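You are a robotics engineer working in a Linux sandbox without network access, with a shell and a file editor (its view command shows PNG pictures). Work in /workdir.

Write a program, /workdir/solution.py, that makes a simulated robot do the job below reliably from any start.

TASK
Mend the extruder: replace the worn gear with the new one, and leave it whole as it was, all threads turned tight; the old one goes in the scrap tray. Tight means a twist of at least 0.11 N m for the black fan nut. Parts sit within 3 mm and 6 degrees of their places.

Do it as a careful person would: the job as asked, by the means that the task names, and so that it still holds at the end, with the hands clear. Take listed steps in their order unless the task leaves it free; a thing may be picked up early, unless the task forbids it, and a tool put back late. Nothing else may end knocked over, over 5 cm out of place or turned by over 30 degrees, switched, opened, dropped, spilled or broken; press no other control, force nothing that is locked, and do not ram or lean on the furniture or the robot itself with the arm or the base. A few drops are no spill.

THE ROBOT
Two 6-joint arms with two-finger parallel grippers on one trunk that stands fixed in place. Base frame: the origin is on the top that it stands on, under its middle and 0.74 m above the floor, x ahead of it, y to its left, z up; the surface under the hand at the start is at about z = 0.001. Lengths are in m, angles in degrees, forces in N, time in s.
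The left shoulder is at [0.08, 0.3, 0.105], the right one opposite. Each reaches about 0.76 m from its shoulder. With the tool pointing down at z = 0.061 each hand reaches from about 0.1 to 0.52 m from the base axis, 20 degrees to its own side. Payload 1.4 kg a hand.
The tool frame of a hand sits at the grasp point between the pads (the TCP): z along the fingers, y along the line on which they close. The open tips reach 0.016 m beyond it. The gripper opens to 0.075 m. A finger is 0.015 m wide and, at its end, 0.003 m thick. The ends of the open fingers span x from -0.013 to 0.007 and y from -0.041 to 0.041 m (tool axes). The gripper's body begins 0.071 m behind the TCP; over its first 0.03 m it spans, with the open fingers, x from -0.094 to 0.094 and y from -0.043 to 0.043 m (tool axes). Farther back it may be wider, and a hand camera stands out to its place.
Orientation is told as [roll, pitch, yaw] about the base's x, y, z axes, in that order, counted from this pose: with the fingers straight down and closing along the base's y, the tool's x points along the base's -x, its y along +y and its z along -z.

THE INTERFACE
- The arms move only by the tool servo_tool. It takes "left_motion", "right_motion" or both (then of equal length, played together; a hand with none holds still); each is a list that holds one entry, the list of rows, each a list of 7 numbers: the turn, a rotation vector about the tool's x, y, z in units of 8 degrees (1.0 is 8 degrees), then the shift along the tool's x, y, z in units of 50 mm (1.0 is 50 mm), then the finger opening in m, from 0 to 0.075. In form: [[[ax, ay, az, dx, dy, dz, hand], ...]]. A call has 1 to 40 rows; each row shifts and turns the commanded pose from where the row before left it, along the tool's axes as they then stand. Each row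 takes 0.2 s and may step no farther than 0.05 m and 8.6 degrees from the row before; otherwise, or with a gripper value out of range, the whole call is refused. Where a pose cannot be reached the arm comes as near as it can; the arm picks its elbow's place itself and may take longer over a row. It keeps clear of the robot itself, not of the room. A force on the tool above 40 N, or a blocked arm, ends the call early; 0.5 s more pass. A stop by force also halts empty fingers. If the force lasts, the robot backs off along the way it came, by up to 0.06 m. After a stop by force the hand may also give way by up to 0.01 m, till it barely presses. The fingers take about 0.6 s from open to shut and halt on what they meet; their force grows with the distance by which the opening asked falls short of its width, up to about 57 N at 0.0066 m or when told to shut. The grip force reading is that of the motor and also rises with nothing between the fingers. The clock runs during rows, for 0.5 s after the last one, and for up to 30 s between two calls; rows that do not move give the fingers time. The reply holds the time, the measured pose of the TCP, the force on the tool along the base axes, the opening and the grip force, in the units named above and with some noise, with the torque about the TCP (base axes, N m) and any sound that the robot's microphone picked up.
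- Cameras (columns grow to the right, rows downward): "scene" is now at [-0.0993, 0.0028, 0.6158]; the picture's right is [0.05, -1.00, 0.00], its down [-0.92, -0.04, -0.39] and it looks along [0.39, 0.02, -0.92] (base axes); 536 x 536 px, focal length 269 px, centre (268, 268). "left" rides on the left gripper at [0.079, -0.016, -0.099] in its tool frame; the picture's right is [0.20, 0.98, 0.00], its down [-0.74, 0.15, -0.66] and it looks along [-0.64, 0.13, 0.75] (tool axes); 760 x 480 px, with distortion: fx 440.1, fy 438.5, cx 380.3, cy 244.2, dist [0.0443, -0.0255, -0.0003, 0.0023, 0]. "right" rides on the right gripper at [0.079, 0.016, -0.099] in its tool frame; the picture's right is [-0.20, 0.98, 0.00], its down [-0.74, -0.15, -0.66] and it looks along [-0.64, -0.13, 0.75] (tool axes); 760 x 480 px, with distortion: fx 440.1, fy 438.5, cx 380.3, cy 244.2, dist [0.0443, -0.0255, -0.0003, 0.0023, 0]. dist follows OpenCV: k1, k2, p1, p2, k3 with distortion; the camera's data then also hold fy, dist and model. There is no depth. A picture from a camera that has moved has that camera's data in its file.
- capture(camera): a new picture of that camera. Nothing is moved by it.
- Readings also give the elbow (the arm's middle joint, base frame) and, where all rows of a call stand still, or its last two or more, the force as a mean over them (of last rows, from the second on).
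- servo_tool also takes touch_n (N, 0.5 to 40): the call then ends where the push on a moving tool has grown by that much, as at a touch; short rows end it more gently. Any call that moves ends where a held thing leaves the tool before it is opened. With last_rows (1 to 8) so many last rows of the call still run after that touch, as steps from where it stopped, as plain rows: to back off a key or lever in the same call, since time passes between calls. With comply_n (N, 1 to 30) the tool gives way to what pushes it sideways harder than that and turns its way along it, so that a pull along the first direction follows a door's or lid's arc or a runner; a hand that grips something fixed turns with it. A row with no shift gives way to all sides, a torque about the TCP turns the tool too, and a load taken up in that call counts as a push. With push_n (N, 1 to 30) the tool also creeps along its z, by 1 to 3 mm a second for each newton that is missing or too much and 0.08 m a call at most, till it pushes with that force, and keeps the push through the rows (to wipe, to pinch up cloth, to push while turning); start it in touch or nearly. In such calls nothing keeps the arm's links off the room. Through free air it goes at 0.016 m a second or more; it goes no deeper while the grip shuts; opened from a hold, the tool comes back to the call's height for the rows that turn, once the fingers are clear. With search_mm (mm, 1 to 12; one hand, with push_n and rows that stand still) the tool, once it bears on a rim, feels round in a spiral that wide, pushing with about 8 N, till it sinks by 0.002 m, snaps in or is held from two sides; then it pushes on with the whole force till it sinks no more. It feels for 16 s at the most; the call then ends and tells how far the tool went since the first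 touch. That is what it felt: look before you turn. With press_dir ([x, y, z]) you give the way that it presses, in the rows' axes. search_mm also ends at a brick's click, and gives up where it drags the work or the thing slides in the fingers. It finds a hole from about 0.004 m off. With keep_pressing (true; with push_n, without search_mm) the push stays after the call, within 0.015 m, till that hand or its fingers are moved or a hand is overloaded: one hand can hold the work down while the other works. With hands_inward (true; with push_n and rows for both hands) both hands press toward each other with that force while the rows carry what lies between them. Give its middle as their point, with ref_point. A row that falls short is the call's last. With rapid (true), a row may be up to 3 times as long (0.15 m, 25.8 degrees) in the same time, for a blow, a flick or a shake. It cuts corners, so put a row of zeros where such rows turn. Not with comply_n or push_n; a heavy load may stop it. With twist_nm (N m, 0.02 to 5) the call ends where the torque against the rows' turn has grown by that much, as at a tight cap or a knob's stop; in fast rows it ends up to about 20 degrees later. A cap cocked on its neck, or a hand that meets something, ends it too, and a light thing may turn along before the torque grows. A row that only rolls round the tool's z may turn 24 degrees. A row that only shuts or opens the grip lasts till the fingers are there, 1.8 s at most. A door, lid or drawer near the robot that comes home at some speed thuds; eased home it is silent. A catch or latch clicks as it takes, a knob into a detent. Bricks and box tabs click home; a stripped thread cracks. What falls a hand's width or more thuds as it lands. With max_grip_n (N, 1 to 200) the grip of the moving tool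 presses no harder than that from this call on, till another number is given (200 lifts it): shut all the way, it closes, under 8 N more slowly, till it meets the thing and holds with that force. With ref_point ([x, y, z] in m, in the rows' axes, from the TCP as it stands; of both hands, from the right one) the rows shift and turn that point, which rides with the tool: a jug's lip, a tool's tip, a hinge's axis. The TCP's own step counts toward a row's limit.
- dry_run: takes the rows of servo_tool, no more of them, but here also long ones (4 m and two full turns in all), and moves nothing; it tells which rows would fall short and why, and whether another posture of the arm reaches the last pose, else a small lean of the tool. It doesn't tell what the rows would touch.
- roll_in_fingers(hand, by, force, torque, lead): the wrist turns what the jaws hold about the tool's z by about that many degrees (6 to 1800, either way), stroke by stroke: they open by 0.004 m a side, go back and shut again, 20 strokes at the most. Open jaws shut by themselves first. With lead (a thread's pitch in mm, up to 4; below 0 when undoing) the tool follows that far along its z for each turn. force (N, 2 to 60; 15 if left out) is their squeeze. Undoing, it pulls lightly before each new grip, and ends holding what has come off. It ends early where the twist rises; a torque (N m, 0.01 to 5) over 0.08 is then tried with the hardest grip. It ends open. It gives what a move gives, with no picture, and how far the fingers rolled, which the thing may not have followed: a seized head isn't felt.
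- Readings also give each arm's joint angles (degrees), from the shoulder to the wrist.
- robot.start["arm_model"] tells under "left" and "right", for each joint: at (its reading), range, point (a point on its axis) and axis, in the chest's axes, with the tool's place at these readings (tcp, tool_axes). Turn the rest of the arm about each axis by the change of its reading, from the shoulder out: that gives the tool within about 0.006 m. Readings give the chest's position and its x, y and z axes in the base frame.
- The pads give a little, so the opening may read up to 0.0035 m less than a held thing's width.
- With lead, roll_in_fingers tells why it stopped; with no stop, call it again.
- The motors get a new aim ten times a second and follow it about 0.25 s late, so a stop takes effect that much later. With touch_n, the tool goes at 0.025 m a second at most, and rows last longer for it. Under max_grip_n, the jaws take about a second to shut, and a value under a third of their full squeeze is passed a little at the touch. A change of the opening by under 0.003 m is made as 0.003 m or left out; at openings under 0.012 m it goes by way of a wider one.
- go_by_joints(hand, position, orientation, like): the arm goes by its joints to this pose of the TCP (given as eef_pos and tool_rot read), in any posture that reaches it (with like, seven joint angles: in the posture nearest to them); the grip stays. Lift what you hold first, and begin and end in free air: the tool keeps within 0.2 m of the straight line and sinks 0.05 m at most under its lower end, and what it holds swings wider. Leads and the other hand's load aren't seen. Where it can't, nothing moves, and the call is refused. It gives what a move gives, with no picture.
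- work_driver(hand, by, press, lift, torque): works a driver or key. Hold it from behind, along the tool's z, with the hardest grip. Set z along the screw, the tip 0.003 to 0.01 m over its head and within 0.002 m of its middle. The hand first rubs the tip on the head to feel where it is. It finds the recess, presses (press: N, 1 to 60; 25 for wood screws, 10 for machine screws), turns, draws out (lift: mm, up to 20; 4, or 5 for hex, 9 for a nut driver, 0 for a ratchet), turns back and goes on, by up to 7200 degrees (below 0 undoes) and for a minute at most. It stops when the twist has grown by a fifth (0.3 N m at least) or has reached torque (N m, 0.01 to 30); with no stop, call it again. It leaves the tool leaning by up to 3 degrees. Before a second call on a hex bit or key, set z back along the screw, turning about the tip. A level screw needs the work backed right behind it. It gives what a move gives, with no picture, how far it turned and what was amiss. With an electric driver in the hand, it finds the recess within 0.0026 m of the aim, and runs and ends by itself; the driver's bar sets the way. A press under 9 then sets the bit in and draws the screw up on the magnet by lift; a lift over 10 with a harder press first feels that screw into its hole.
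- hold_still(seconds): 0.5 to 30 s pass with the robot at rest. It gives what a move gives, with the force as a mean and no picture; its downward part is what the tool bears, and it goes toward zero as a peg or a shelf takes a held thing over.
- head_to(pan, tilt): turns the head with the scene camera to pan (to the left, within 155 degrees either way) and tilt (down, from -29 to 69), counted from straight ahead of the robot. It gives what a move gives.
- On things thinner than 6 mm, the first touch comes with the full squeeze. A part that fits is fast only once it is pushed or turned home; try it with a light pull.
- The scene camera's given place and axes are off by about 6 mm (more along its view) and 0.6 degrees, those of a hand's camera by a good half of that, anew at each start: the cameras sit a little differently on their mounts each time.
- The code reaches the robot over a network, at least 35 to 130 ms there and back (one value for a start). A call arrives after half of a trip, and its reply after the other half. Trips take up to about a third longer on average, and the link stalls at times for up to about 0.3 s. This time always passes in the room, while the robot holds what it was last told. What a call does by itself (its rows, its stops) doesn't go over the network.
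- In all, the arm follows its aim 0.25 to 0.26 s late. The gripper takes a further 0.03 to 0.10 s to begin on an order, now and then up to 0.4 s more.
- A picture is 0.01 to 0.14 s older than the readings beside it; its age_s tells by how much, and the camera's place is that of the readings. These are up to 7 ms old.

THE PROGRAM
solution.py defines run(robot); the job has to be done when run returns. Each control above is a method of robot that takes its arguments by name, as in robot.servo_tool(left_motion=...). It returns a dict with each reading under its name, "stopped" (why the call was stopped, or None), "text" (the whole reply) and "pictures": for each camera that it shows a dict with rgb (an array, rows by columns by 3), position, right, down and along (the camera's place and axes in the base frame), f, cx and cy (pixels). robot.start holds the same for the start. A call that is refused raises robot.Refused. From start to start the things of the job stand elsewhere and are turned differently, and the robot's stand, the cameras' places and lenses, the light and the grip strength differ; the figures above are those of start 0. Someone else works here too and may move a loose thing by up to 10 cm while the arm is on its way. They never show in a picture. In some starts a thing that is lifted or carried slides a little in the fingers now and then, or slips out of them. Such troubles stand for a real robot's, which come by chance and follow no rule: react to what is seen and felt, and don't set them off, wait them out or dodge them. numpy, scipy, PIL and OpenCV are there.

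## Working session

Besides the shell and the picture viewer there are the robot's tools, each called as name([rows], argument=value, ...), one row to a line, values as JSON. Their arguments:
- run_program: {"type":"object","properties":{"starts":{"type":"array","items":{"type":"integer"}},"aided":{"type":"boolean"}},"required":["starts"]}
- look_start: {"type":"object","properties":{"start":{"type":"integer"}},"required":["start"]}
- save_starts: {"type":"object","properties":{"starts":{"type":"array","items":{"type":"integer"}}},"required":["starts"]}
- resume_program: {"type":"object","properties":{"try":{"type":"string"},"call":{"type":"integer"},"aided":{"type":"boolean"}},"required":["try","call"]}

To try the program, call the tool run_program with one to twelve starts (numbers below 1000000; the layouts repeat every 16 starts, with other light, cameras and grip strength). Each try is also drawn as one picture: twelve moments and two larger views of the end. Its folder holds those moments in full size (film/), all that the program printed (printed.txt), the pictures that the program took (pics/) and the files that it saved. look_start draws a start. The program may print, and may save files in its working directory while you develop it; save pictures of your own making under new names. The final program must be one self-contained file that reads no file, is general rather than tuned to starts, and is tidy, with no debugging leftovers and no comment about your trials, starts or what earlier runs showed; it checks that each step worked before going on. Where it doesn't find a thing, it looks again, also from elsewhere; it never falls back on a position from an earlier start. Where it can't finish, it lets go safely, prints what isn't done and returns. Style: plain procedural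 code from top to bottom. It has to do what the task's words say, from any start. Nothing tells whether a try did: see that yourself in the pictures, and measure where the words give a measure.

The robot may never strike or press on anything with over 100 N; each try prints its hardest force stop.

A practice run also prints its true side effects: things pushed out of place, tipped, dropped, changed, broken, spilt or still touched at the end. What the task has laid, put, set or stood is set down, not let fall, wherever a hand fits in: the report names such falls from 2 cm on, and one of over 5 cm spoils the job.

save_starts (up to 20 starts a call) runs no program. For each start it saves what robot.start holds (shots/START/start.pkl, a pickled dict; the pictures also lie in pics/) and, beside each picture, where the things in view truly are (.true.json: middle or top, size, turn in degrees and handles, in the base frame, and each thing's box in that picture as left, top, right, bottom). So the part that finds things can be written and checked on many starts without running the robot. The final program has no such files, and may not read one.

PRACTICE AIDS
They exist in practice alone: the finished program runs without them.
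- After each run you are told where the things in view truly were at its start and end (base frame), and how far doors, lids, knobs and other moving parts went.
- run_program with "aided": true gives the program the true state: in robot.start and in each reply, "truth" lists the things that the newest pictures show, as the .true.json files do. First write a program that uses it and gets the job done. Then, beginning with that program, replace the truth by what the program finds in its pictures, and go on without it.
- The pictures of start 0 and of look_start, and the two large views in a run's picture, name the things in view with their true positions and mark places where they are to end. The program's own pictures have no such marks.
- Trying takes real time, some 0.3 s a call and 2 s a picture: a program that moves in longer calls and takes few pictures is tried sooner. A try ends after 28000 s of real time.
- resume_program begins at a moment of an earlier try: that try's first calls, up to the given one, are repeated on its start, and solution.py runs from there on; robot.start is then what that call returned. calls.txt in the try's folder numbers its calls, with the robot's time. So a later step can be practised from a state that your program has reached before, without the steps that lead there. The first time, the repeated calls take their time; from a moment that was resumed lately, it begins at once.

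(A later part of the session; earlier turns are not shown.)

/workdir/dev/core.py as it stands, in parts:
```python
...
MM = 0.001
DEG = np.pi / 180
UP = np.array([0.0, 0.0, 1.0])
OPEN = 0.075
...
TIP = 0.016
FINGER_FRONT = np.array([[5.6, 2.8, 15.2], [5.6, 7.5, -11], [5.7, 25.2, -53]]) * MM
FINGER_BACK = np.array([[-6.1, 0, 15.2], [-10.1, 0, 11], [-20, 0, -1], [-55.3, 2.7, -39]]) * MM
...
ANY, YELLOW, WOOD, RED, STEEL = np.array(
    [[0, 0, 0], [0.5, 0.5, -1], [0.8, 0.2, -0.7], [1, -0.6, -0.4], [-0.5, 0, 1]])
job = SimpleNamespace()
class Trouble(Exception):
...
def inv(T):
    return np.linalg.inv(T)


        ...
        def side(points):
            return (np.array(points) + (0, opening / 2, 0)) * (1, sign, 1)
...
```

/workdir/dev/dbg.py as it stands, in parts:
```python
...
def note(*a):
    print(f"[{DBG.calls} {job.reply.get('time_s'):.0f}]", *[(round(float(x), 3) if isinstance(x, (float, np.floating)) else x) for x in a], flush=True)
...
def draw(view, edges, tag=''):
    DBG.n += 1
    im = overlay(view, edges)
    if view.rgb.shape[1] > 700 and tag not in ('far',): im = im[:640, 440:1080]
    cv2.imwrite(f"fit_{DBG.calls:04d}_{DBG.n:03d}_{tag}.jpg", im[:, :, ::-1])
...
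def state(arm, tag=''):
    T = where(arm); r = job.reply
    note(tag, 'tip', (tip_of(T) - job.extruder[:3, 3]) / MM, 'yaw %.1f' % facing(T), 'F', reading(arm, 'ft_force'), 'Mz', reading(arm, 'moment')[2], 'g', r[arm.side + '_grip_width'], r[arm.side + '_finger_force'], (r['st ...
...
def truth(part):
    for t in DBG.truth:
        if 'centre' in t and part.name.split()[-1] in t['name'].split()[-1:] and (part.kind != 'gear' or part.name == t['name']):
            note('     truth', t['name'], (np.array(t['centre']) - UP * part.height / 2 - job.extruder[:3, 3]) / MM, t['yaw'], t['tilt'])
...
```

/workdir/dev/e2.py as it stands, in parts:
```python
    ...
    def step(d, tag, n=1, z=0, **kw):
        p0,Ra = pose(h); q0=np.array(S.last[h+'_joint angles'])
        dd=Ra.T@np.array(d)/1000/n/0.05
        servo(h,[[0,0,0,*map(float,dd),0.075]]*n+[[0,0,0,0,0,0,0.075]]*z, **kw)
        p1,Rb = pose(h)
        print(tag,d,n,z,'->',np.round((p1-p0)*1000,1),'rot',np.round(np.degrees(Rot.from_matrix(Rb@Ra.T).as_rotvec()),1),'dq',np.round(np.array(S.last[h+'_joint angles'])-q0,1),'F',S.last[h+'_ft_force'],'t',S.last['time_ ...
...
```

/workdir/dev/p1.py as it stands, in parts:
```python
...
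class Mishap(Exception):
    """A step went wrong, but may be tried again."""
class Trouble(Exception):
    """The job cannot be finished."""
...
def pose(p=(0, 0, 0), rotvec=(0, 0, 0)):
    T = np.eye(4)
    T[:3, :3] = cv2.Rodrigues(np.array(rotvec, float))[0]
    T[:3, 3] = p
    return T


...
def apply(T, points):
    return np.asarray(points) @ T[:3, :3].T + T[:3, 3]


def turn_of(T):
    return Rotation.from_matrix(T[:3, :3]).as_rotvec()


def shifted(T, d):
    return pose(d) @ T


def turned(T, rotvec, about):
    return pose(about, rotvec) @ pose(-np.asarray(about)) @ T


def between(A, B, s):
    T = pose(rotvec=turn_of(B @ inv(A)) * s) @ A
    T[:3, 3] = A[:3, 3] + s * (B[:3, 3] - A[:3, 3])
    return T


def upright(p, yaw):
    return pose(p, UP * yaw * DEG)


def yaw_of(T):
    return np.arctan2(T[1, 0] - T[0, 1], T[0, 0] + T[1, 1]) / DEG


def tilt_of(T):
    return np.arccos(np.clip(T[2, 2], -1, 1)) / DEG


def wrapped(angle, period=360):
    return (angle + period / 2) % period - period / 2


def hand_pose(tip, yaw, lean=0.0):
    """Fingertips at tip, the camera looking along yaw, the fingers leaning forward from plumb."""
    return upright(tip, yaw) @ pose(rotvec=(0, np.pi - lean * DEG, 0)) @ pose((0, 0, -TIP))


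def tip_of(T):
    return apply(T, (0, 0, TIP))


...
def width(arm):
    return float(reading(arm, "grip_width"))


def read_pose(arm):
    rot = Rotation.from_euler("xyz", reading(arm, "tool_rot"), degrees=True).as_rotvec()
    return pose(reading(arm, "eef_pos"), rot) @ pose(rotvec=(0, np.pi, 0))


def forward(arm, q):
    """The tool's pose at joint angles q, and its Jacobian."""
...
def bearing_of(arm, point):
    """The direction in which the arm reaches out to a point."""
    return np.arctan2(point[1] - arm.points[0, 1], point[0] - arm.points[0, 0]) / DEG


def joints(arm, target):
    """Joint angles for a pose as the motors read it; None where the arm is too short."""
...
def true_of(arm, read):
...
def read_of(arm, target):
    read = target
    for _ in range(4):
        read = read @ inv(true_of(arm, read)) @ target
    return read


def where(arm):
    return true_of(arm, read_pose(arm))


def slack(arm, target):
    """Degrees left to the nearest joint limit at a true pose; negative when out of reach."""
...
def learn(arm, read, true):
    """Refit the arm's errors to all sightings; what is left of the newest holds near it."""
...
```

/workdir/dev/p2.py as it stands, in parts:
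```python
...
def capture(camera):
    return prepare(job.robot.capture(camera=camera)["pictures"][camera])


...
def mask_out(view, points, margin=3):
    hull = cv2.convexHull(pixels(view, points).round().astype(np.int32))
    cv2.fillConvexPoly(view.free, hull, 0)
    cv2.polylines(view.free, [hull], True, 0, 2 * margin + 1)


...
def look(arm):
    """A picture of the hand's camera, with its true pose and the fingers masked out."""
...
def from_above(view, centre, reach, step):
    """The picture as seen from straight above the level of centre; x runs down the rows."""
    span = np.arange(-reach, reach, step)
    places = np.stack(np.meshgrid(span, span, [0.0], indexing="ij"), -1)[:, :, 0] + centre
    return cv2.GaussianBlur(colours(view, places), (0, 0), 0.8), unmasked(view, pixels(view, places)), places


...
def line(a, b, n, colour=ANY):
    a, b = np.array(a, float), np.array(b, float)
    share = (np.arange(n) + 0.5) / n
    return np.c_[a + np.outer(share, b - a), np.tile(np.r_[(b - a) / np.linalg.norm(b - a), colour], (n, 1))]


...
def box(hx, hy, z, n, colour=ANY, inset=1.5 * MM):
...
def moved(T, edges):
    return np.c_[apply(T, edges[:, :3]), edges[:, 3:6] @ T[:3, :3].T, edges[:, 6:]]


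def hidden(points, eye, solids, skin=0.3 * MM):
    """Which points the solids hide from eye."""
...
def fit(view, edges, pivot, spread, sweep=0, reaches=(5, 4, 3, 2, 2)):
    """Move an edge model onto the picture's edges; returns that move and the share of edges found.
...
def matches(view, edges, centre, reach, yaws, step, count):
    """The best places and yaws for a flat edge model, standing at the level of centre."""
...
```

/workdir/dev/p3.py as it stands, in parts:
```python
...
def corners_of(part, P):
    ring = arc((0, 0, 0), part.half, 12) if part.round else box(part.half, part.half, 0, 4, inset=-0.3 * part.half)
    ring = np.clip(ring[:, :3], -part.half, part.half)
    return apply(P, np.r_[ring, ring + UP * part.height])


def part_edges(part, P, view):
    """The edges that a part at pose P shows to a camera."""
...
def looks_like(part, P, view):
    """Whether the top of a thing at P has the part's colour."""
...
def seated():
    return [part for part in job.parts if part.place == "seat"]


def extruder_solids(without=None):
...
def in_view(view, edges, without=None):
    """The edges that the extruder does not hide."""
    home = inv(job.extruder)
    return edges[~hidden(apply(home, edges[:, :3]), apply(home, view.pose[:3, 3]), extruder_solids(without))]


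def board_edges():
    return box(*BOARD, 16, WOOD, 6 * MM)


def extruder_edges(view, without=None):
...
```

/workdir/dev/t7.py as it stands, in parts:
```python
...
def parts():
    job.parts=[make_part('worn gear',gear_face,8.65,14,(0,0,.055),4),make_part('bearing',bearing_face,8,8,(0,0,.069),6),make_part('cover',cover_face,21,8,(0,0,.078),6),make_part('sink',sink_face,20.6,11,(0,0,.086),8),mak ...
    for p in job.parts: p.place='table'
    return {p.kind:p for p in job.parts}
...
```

```bash
cd /workdir; cat > dev/p4.py <<'E'
# ---------------------------------------------------------------- room to move

def hand_points(arm, opening):
    """Points on the hand, its camera and what it holds, in the tool frame."""
    fingers = [line(a, b, 3)[:, :3] for edge in (FINGER_FRONT, FINGER_BACK) for a, b in zip(edge, edge[1:])]
    fingers = np.vstack(fingers + [FINGER_FRONT, FINGER_BACK]) + (0, opening / 2, 0)
    body = [(x, y, z) for x in np.linspace(-0.094, 0.11, 8) for y in (-0.05, -0.017, 0.017, 0.05) for z in (-0.071, -0.125)]
    load = corners_of(arm.held, arm.hold) if arm.held else np.zeros((0, 3))
    return np.vstack([fingers, fingers * (1, -1, 1), body, load])


def obstacles(without):
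    """What stands about, as upright boxes with rounded corners: pose, half x, half y, top, radius."""
    things = [(job.extruder, 0.02, 0.02, STUD_TOP, 0.006), (job.extruder, *BOARD, 0), (np.eye(4), 0, 0, 1, MAST)]
    things += [(pose((0.06, side * 0.3, 0)), 0, 0, 0.3, ARM_BASE) for side in (1, -1)]
    for k in range(4):
        long, short = TRAY[k % 2], TRAY[1 - k % 2]
        things.append((job.tray @ upright((0, 0, 0), 90 * k) @ pose((0, short, 0)), long, 0, TRAY[2], 0.003))
    for part in job.parts:
        if part.place == "table" and part is not without:
            flat = 0 if part.round else part.half
            things.append((part.pose, flat, flat, part.pose[2, 3] + part.height, part.half - flat))
    return things


def gaps(points, without=None):
    """How far each point stays from the obstacles and from the leaflet, which leans back behind the work."""
    gap = LEAFLET + 0.25 * points[:, 2] - apply(inv(job.extruder), points)[:, 0]
    for P, half_x, half_y, top, radius in obstacles(without):
        outside = np.maximum(np.abs(apply(inv(P), points)[:, :2]) - (half_x, half_y), 0)
        gap = np.minimum(gap, np.maximum(np.linalg.norm(outside, axis=1) - radius, points[:, 2] - top))
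    return gap


def room(arm, T, rise, part):
    """How well the hand fits at a pose, open for a part, and up to rise above it; 1 is ample."""
    points = hand_points(arm, part.opening)
    fits = min(gaps(apply(shifted(T, UP * z), points), part).min() for z in (0, rise)) / 0.012
    return min(fits, reach_of(arm, T, rise)) if fits > 0 else fits


def reach_of(arm, T, rise):
    return min(slack(arm, shifted(T, UP * z)) for z in (0, rise)) / 4


def first_good(options, merit):
    """The first option with a merit of 1, or else the best one that will do at all."""
    best, most = None, 0.25
    for option in options:
        value = merit(option)
        if value >= 1:
            return option
        if value > most:
            best, most = option, value
    return best


def eased(arm, T):
    """A pose, with the fingers leaning outward as far as the arm needs to reach it."""
    axis = apply(upright((0, 0, 0), bearing_of(arm, T[:3, 3])), (0, -1, 0))
    options = (turned(T, axis * lean * DEG, tip_of(T)) for lean in range(0, 61, 4))
    best = first_good(options, lambda option: slack(arm, option) / 4)
    return T if best is None else best


# ---------------------------------------------------------------- motion

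def play(arm, path, **options):
    """Send the tool through read poses, as steps from the first one; returns why it was stopped."""
    rows = [np.r_[turn_of(step) / (8 * DEG), step[:3, 3] / 0.05, arm.opening].tolist() for step in inv(path[:-1]) @ path[1:]]
    for first in range(0, len(rows), 40):
        job.reply = job.robot.servo_tool(**{f"{arm.side}_motion": [rows[first:first + 40]]}, **options)
        if job.reply["stopped"]:
            break
    if arm.held and width(arm) < 2 * arm.held.half - 0.006:
        arm.held.place, arm.held.pose = "lost", where(arm) @ arm.hold
        name, arm.held = arm.held.name, None
        raise Mishap(f"the {name} slipped out of the fingers")
    return job.reply["stopped"]


def steps(A, B, pace):
    return max(np.linalg.norm(B[:3, 3] - A[:3, 3]) / pace, np.linalg.norm(turn_of(inv(A) @ B)) / (7.5 * DEG))


def leg(arm, A, B, straight):
    """Read poses from one true pose to another, straight or by joint angles, gentle at both ends."""
    marks = np.linspace(0, 1, int(steps(A, B, 0.03)) + 2 if straight else 2)
    knots = [joints(arm, read_of(arm, between(A, B, s))) for s in marks]
    if any(q is None for q in knots):
        return None

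    def sample(shares):
        return [forward(arm, q)[0] for q in np.transpose([np.interp(shares, marks, q) for q in np.transpose(knots)])]

    rough = sample(np.linspace(0, 1, 9))
    count = 8 * max(steps(a, b, 0.03) for a, b in zip(rough, rough[1:]))
    return sample((1 - np.cos(np.linspace(0, np.pi, int(1.6 * count) + 2))) / 2)


def route(arm, A, B, level, via):
    """Up to a level, across (by way of other poses) and down."""
    a, b = (T if tip_of(T)[2] >= level else eased(arm, shifted(T, UP * (level - tip_of(T)[2]))) for T in (A, B))
    stops = [A, a, *via, b, B]
    legs = [leg(arm, p, q, p is A and q is a or p is b and q is B) for p, q in zip(stops, stops[1:]) if p is not q]
    return None if None in legs else [legs[0][0]] + [T for part in legs for T in part[1:]]


def travel(arm, target):
    """Go through free air to a true pose, by the lowest route that keeps clear of everything."""
    here, points = where(arm), hand_points(arm, width(arm))

    def merit(path):
        if path is None:
            return 0
        clouds = np.array([apply(true_of(arm, T), points) for T in path])
        flat = clouds.reshape(-1, 3)
        gap = np.minimum(gaps(flat), flat[:, 2] - FLOOR).reshape(len(path), -1).min(1)
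        wanted = [gap[end] - 0.002 + 0.3 * np.linalg.norm(clouds[:, 0] - clouds[end, 0], axis=1) for end in (0, -1)]
        return 1 + (gap - np.minimum(np.min(wanted, 0), 0.015)).min() / 0.012

    routes = (route(arm, here, target, level, via) for via in ([], [overlook(arm, 0.17)]) for level in (0, 0.06, 0.15, 0.18))
    path = first_good(routes, merit)
    if path is None:
        raise Mishap("there is no clear way to go")
    if play(arm, path):
        raise Mishap("the arm was stopped on its way")
    if not settle(arm, target, 0.004, 2):
        raise Mishap("the arm did not get there")


def overlook(arm, height, turn=0, lean=0, aside=(0, 0)):
    """A pose above the extruder, seen from the arm's side."""
    tip = apply(job.extruder, (*aside, height))
    return eased(arm, hand_pose(tip, bearing_of(arm, tip) + turn, lean))


def slide(arm, target, pace=0.006, **options):
    """Go straight to a true pose; returns why the tool was stopped."""
    here = where(arm)
    shares = np.linspace(0, 1, int(steps(here, target, pace)) + 2)
    return play(arm, [read_of(arm, between(here, target, s)) for s in shares], **options)


def settle(arm, target, within=0.4 * MM, tries=5):
    """Correct the tool's place until the joints' friction leaves it on the target."""
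    for attempt in range(tries + 1):
        here = where(arm)
        miss = np.linalg.norm((tip_of(target) - tip_of(here)) * (1, 1, 0.6))
        if miss < within and np.linalg.norm(turn_of(target @ inv(here))) < max(0.6 * DEG, 10 * within):
            return True
        if attempt < tries:
            A, B = read_pose(arm), read_of(arm, between(here, target, 0.7 if attempt else 1))
            play(arm, [between(A, B, s) for s in np.linspace(0, 1, int(steps(A, B, 0.01)) + 2)] + [B, B])
    return False


def lower(arm, target, tries=4):
    """Go down to a pose until something bears the tool; returns the height that is left."""
    left = where(arm)[2, 3] - target[2, 3]
    for _ in range(tries):
        stopped = slide(arm, target, 0.004, touch_n=3)
        before, left = left, where(arm)[2, 3] - target[2, 3]
        state(arm, 'lower %.1f' % (left / MM))
        if not stopped or before - left < 0.5 * MM:
            break
    return left


def grip(arm, opening, force=200):
    arm.opening = opening
    play(arm, [np.eye(4)] * 2, max_grip_n=force)
E
cat > dev/p5.py <<'E'
# ---------------------------------------------------------------- the lie of the land

def spread_arms(arms):
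    """Swing both hands up and outward, where they hide nothing and are in nobody's way."""
    for arm in arms:
        here = where(arm)
        out = turned(shifted(here, UP * 0.05), UP * np.sign(arm.points[0, 1]) * 50 * DEG, arm.points[0])
        if play(arm, leg(arm, here, eased(arm, out), False)):
            raise Trouble("an arm was stopped while it swung aside")


def find_extruder(view):
    """The pose of the wooden board that carries a yellow fan guard."""
    for P, _ in matches(view, board_edges(), np.array([0.3, 0, 0]), 0.36, np.arange(-45, 46, 5), 2 * MM, 8):
        guard = from_above(view, apply(P, UP * 0.113), 0.016, 2 * MM)[0].mean((0, 1))
        move, share = fit(view, moved(P, board_edges()), P, (4, 4, 0, 0, 0, 4), 0, (3, 2, 2))
        note('board', P[:3, 3], yaw_of(move @ P), share, guard)
        if share > 0.5 and guard[1] > 1.2 * guard[2] and guard[1] > 0.7 * guard[0]:
            return move @ P
    return None


def find_tray(view, centre, reach, step):
    """The pose of the red tray, if it is in the picture."""
    rim = box(*TRAY, 20, RED, 4 * MM)
    best, most = None, 0.55
    for P, _ in matches(view, rim, centre * (1, 1, 0), reach, np.arange(0, 180, 5), step, 3):
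        move, share = fit(view, in_view(view, moved(P, rim)), P, (4, 4, 1, 0, 0, 4), 0, (5, 3, 2, 2))
        inside = from_above(view, apply(P, UP * TRAY_FLOOR), 0.025, 2 * MM)[0]
        note('tray', (move @ P)[:3, 3], yaw_of(move @ P), share, (inside[..., 0] > 1.4 * inside[..., 1]).mean())
        if share > most and (inside[..., 0] > 1.4 * inside[..., 1]).mean() > 0.3:
            best, most = move @ P, share
    return best


def bare_places(view):
    """Places on the table around the extruder, each with its distance from the nearest edge of anything."""
    picture, valid, places = from_above(view, job.extruder[:3, 3], 0.33, 2.5 * MM)
    shade = np.log(picture + 20)
    edges = np.hypot(np.gradient(shade, axis=0), np.gradient(shade, axis=1)).max(2) > 0.035
    bare = cv2.distanceTransform((valid & ~edges).astype(np.uint8), cv2.DIST_L2, 5) * 2.5 * MM
    return np.dstack([places + UP * FLOOR, bare])[8:-8:4, 8:-8:4].reshape(-1, 4)


def survey():
    """Find the extruder, the tray and the bare parts of the table with the head's camera."""
    for pan, tilt in ((0, 55), (-15, 48), (15, 60), (0, 42)):
        job.reply = job.robot.head_to(pan=pan, tilt=tilt)
        view = capture("scene")
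        job.extruder = find_extruder(view)
        if job.extruder is not None:
            job.parts = make_parts()
            job.tray = find_tray(view, job.extruder[:3, 3], 0.36, 2 * MM)
            if job.tray is not None:
                job.bare = bare_places(view)
                return
    raise Trouble("the extruder or the scrap tray is nowhere to be seen")


# ---------------------------------------------------------------- the arm's errors

def finger_edges(opening):
    edges = []
    for sign in (1, -1):
        front, back, end = ((np.array(points) + (0, opening / 2, 0)) * (1, sign, 1) for points in
                            (FINGER_FRONT, FINGER_BACK, [[5.3 * MM, 0.5 * MM, TIP], [5.3 * MM, 2 * MM, TIP]]))
        edges += [line(front[k], front[k + 1], n) for k, n in enumerate((14, 20))]
        edges += [line(back[k], back[k + 1], n) for k, n in enumerate((3, 8, 20))] + [line(*end, 3)]
    return np.vstack(edges)


def find_mount(arm):
    """Measure where the camera sits on the hand, from the outline of the open fingers against the leaflet."""
    most = 0
    for turn, lean in ((0.4, 25), (1, 30), (0.7, 38), (0, 32)):
        travel(arm, overlook(arm, 0.165, -turn * bearing_of(arm, job.extruder[:3, 3]), lean))
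        job.reply = job.robot.hold_still(seconds=0.5)
        view = capture(arm.side)
        arm.told_mount = inv(read_pose(arm)) @ view.pose
        for depth in (0, -5 * MM, 5 * MM):
            view.pose = arm.told_mount @ pose(UP * depth)
            move, share = fit(view, finger_edges(width(arm)), view.pose, (4, 4, 4, 0.3, 0.3, 0.3), 36, (12, 9, 6, 4, 3, 2, 2))
            if share > most:
                most, arm.mount = share, inv(move) @ view.pose
        note('mount', most, (arm.mount - arm.told_mount)[:3, 3] / MM, turn_of(arm.mount @ inv(arm.told_mount)) / DEG)
        if most > 0.75:
            return
    if most < 0.55:
        raise Trouble("the hand's camera does not show the fingers")


def sight(arm, without=None, rough=False):
    """Measure the hand's true pose against the extruder; returns the picture, or None if it does not fit."""
    view = look(arm)
    free, believed = view.free.copy(), view.pose
    if arm.held:
        mask_out(view, corners_of(arm.held, view.tool @ arm.hold), 6)
    pivot = job.extruder @ pose(UP * max([0.07] + [part.seat[2, 3] for part in seated()]))
    if rough:
        guard = job.parts[-3]
        top = job.extruder @ guard.seat
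        P = matches(view, guard.face, top[:3, 3], 0.06, yaw_of(top) + np.arange(-12, 13, 3), 0.6 * MM, 1)[0][0]
        view.pose = top @ inv(P) @ view.pose
        view.pose = inv(fit(view, in_view(view, moved(top, guard.face)), pivot, (5, 5, 6, 3, 3, 3), 6)[0]) @ view.pose
    edges = extruder_edges(view, without)
    move, share = fit(view, edges, pivot, (1.5, 1.5, 1.5, 1, 1, 1) if rough else (1.5, 1.5, 1.5, 0.4, 0.4, 0.4),
                      0 if rough else 9, (9, 6, 4, 3, 2, 2) if rough else (6, 4, 3, 2, 2))
    draw(view, moved(move, edges), 'sight')
    view.pose, view.free = inv(move) @ view.pose, free
    note('sight', share, (tip_of(view.pose @ inv(arm.mount)) - tip_of(view.tool)) / MM, turn_of(view.pose @ inv(believed)) / DEG)
    view.tool = view.pose @ inv(arm.mount)
    if share < 0.5:
        return None
    learn(arm, view.read, view.tool)
    return view


def calibrate(arm):
    """Learn the arm's errors from pictures of the extruder, taken from several sides."""
    find_mount(arm)
    stations = [(0.15, 0, 15, (-0.01, 0)), (0.145, 60, 10, (0, 0)), (0.145, -60, 10, (0, 0)),
                (0.142, 0, 0, (-0.03, 0)), (0.142, 0, 20, (0.01, 0)), (0.15, 30, 15, (0, 0)), (0.15, -30, 15, (0, 0))]
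    for height, *station in stations:
        travel(arm, overlook(arm, height if arm.sightings else 0.155, *station))
        sight(arm, rough=len(arm.sightings) < 3)
        if len(arm.sightings) == 5:
            note('errors', arm.errors[:9] / DEG, arm.errors[9:15] / MM, arm.errors[15] / DEG)
            return
    if len(arm.sightings) < 3:
        raise Trouble("the hand's camera does not show the extruder")


# ---------------------------------------------------------------- finding parts

def spot(part, view, centre, reach):
    """The pose of a part that stands on the level of centre, within reach of it, or None."""
    others = [other.pose[:3, 3] for other in job.parts if other is not part and other.place in ("table", "tray")]
    yaws = [0] if part.round else np.arange(0, part.period, 7.5)
    best, most = None, 0.64
    for P, _ in matches(view, part.face, centre, reach, yaws, 0.8 * MM, 6 if reach > 0.05 else 2):
        edges = in_view(view, part_edges(part, P, view))
        move, share = fit(view, edges, P, (2, 2, 0.4, 0.3, 0.3, 0 if part.round else 4), 0, (4, 3, 2, 2))
        P = move @ P
        taken = any(np.linalg.norm((P[:3, 3] - other)[:2]) < 0.008 for other in others + job.mirages)
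        if share > 0.5: note('   spot', part.name, rel(P), yaw_of(P), share, taken, looks_like(part, P, view))
        if share > most and not taken and looks_like(part, P, view):
            yaw = yaw_of(part.pose)
            best, most = upright(P[:3, 3], yaw + (0 if part.round else wrapped(yaw_of(P) - yaw, part.period))), share
    if best is not None: draw(view, part_edges(part, best, view), 'far' if reach > 0.05 else 'spot')
    return best


def spot_threaded(part, view):
    """The pose of a part that is on its studs or on the shaft, at whatever height, or None."""
    seat = job.extruder @ part.seat
    if not part.round:
        seat = seat @ upright((0, 0, 0), yaw_of(inv(seat) @ part.pose) - wrapped(yaw_of(inv(seat) @ part.pose), part.period))
    best, most = None, 0.6
    for rise in np.arange(0, part.mouth - seat[2, 3] + MM, 1.5 * MM):
        P = shifted(seat, UP * rise)
        edges = in_view(view, part_edges(part, P, view), part)
        move, share = fit(view, edges, P, (0.3, 0.3, 1, 2, 2, 0 if part.round else 1), 0, (3, 2, 2))
        if share > most:
            best, most = move @ P, share
        elif best is not None and most > 0.75 and rise > 4 * MM:
            break
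    if best is not None: draw(view, part_edges(part, best, view), 'thr'); note('   threaded', part.name, rel(best), tilt_of(best), most)
    return best


def check_extruder(arm, part):
    """Look for a part on the extruder, from the present pose and then from others; says whether it is there."""
    for turn in (None, 0, 45, -45):
        if turn is not None:
            travel(arm, overlook(arm, 0.14, turn, 8))
        view = sight(arm, part)
        P = view and spot_threaded(part, view)
        truth(part)
        if P is not None:
            home = P[2, 3] - part.seat[2, 3] < 1.5 * MM and tilt_of(P) < 4
            part.place, part.pose = "seat" if home else "threaded", P
            return True
    part.place = "lost"
    return False


def viewpoint(arm, point, turn=0):
    """A high pose from which the camera sees a point of the table between the fingertips, or None."""
    def options():
        for lean in (0, 12, 24, 36):
            for yaw in bearing_of(arm, point) + turn + np.array([0, 30, -30, 60, -60, 90, -90]):
                back = apply(upright((0, 0, 0), yaw), (-0.15 * np.sin((35 + lean) * DEG), 0, 0))
                yield hand_pose(point + back + UP * 0.15 * np.cos((35 + lean) * DEG), yaw, lean)

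    def merit(T):
        eye, fits = (T @ arm.mount)[:3, 3], gaps(apply(T, hand_points(arm, OPEN))).min() / 0.02
        blocked = hidden(apply(inv(job.extruder), [point]), apply(inv(job.extruder), eye), extruder_solids(), -0.01)[0]
        return 0 if blocked or fits <= 0 else min(fits, slack(arm, T) / 4)

    return first_good(options(), merit)


def search_places(near):
    """Points of the table to look at, the nearest first."""
    grid = apply(job.extruder, [(x, y, FLOOR) for x in (-0.19, -0.08, 0.03, 0.13) for y in np.arange(-0.325, 0.33, 0.13)])
    return [near * (1, 1, 0) + UP * FLOOR] + sorted(grid, key=lambda point: np.linalg.norm(point - near))


def search(arm, part):
    """Find a part that is not where it was thought to be."""
    grip(arm, OPEN)
    near = part.pose[:3, 3]
    if part.name != "new gear" or job.parts[0].place == "tray":
        if np.linalg.norm((near - job.extruder[:3, 3])[:2]) < 0.04 and check_extruder(arm, part):
            return
    for turn in (0, 50):
        for point in search_places(near):
            T = viewpoint(arm, point, turn)
            if T is None:
                continue
            travel(arm, T)
            P = spot(part, look(arm), point, 0.13)
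            truth(part)
            if P is not None:
                part.place, part.pose = "table", P
                return
    raise Trouble(f"the {part.name} is nowhere to be seen")


def check_hold(arm, view):
    """Measure how the held part sits in the fingers."""
    part, most = arm.held, 0
    hinge, start = view.tool @ pose((0, 0, TIP - part.bite / 2)), view.tool @ arm.hold
    for sink, swing in ((0, 0), (3, 0), (0, 12), (0, -12), (3, 12), (3, -12), (6, 0), (0, 25), (0, -25)):
        P = hinge @ pose(UP * sink * MM, (0, swing * DEG, 0)) @ inv(hinge) @ start
        edges = part_edges(part, P, view)
        move, share = fit(view, edges, hinge, (0.7, 0.4, 1.5, 0.7, 4, 0.3 if part.round else 1), 0, (5, 3, 2, 2))
        if share > most:
            most, seen = share, move @ P
        if most > 0.72:
            break
    if most < 0.45:
        raise Mishap(f"the {part.name} cannot be made out in the fingers")
    note('hold', part.name, most, (seen - start)[:3, 3] / MM, turn_of(seen @ inv(start)) / DEG, 'at', rel(seen), 'tilt', tilt_of(seen)); truth(part)
    draw(view, part_edges(part, seen, view), 'hold')
    arm.hold = inv(view.tool) @ seen
E
```

```text
(no output)
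```

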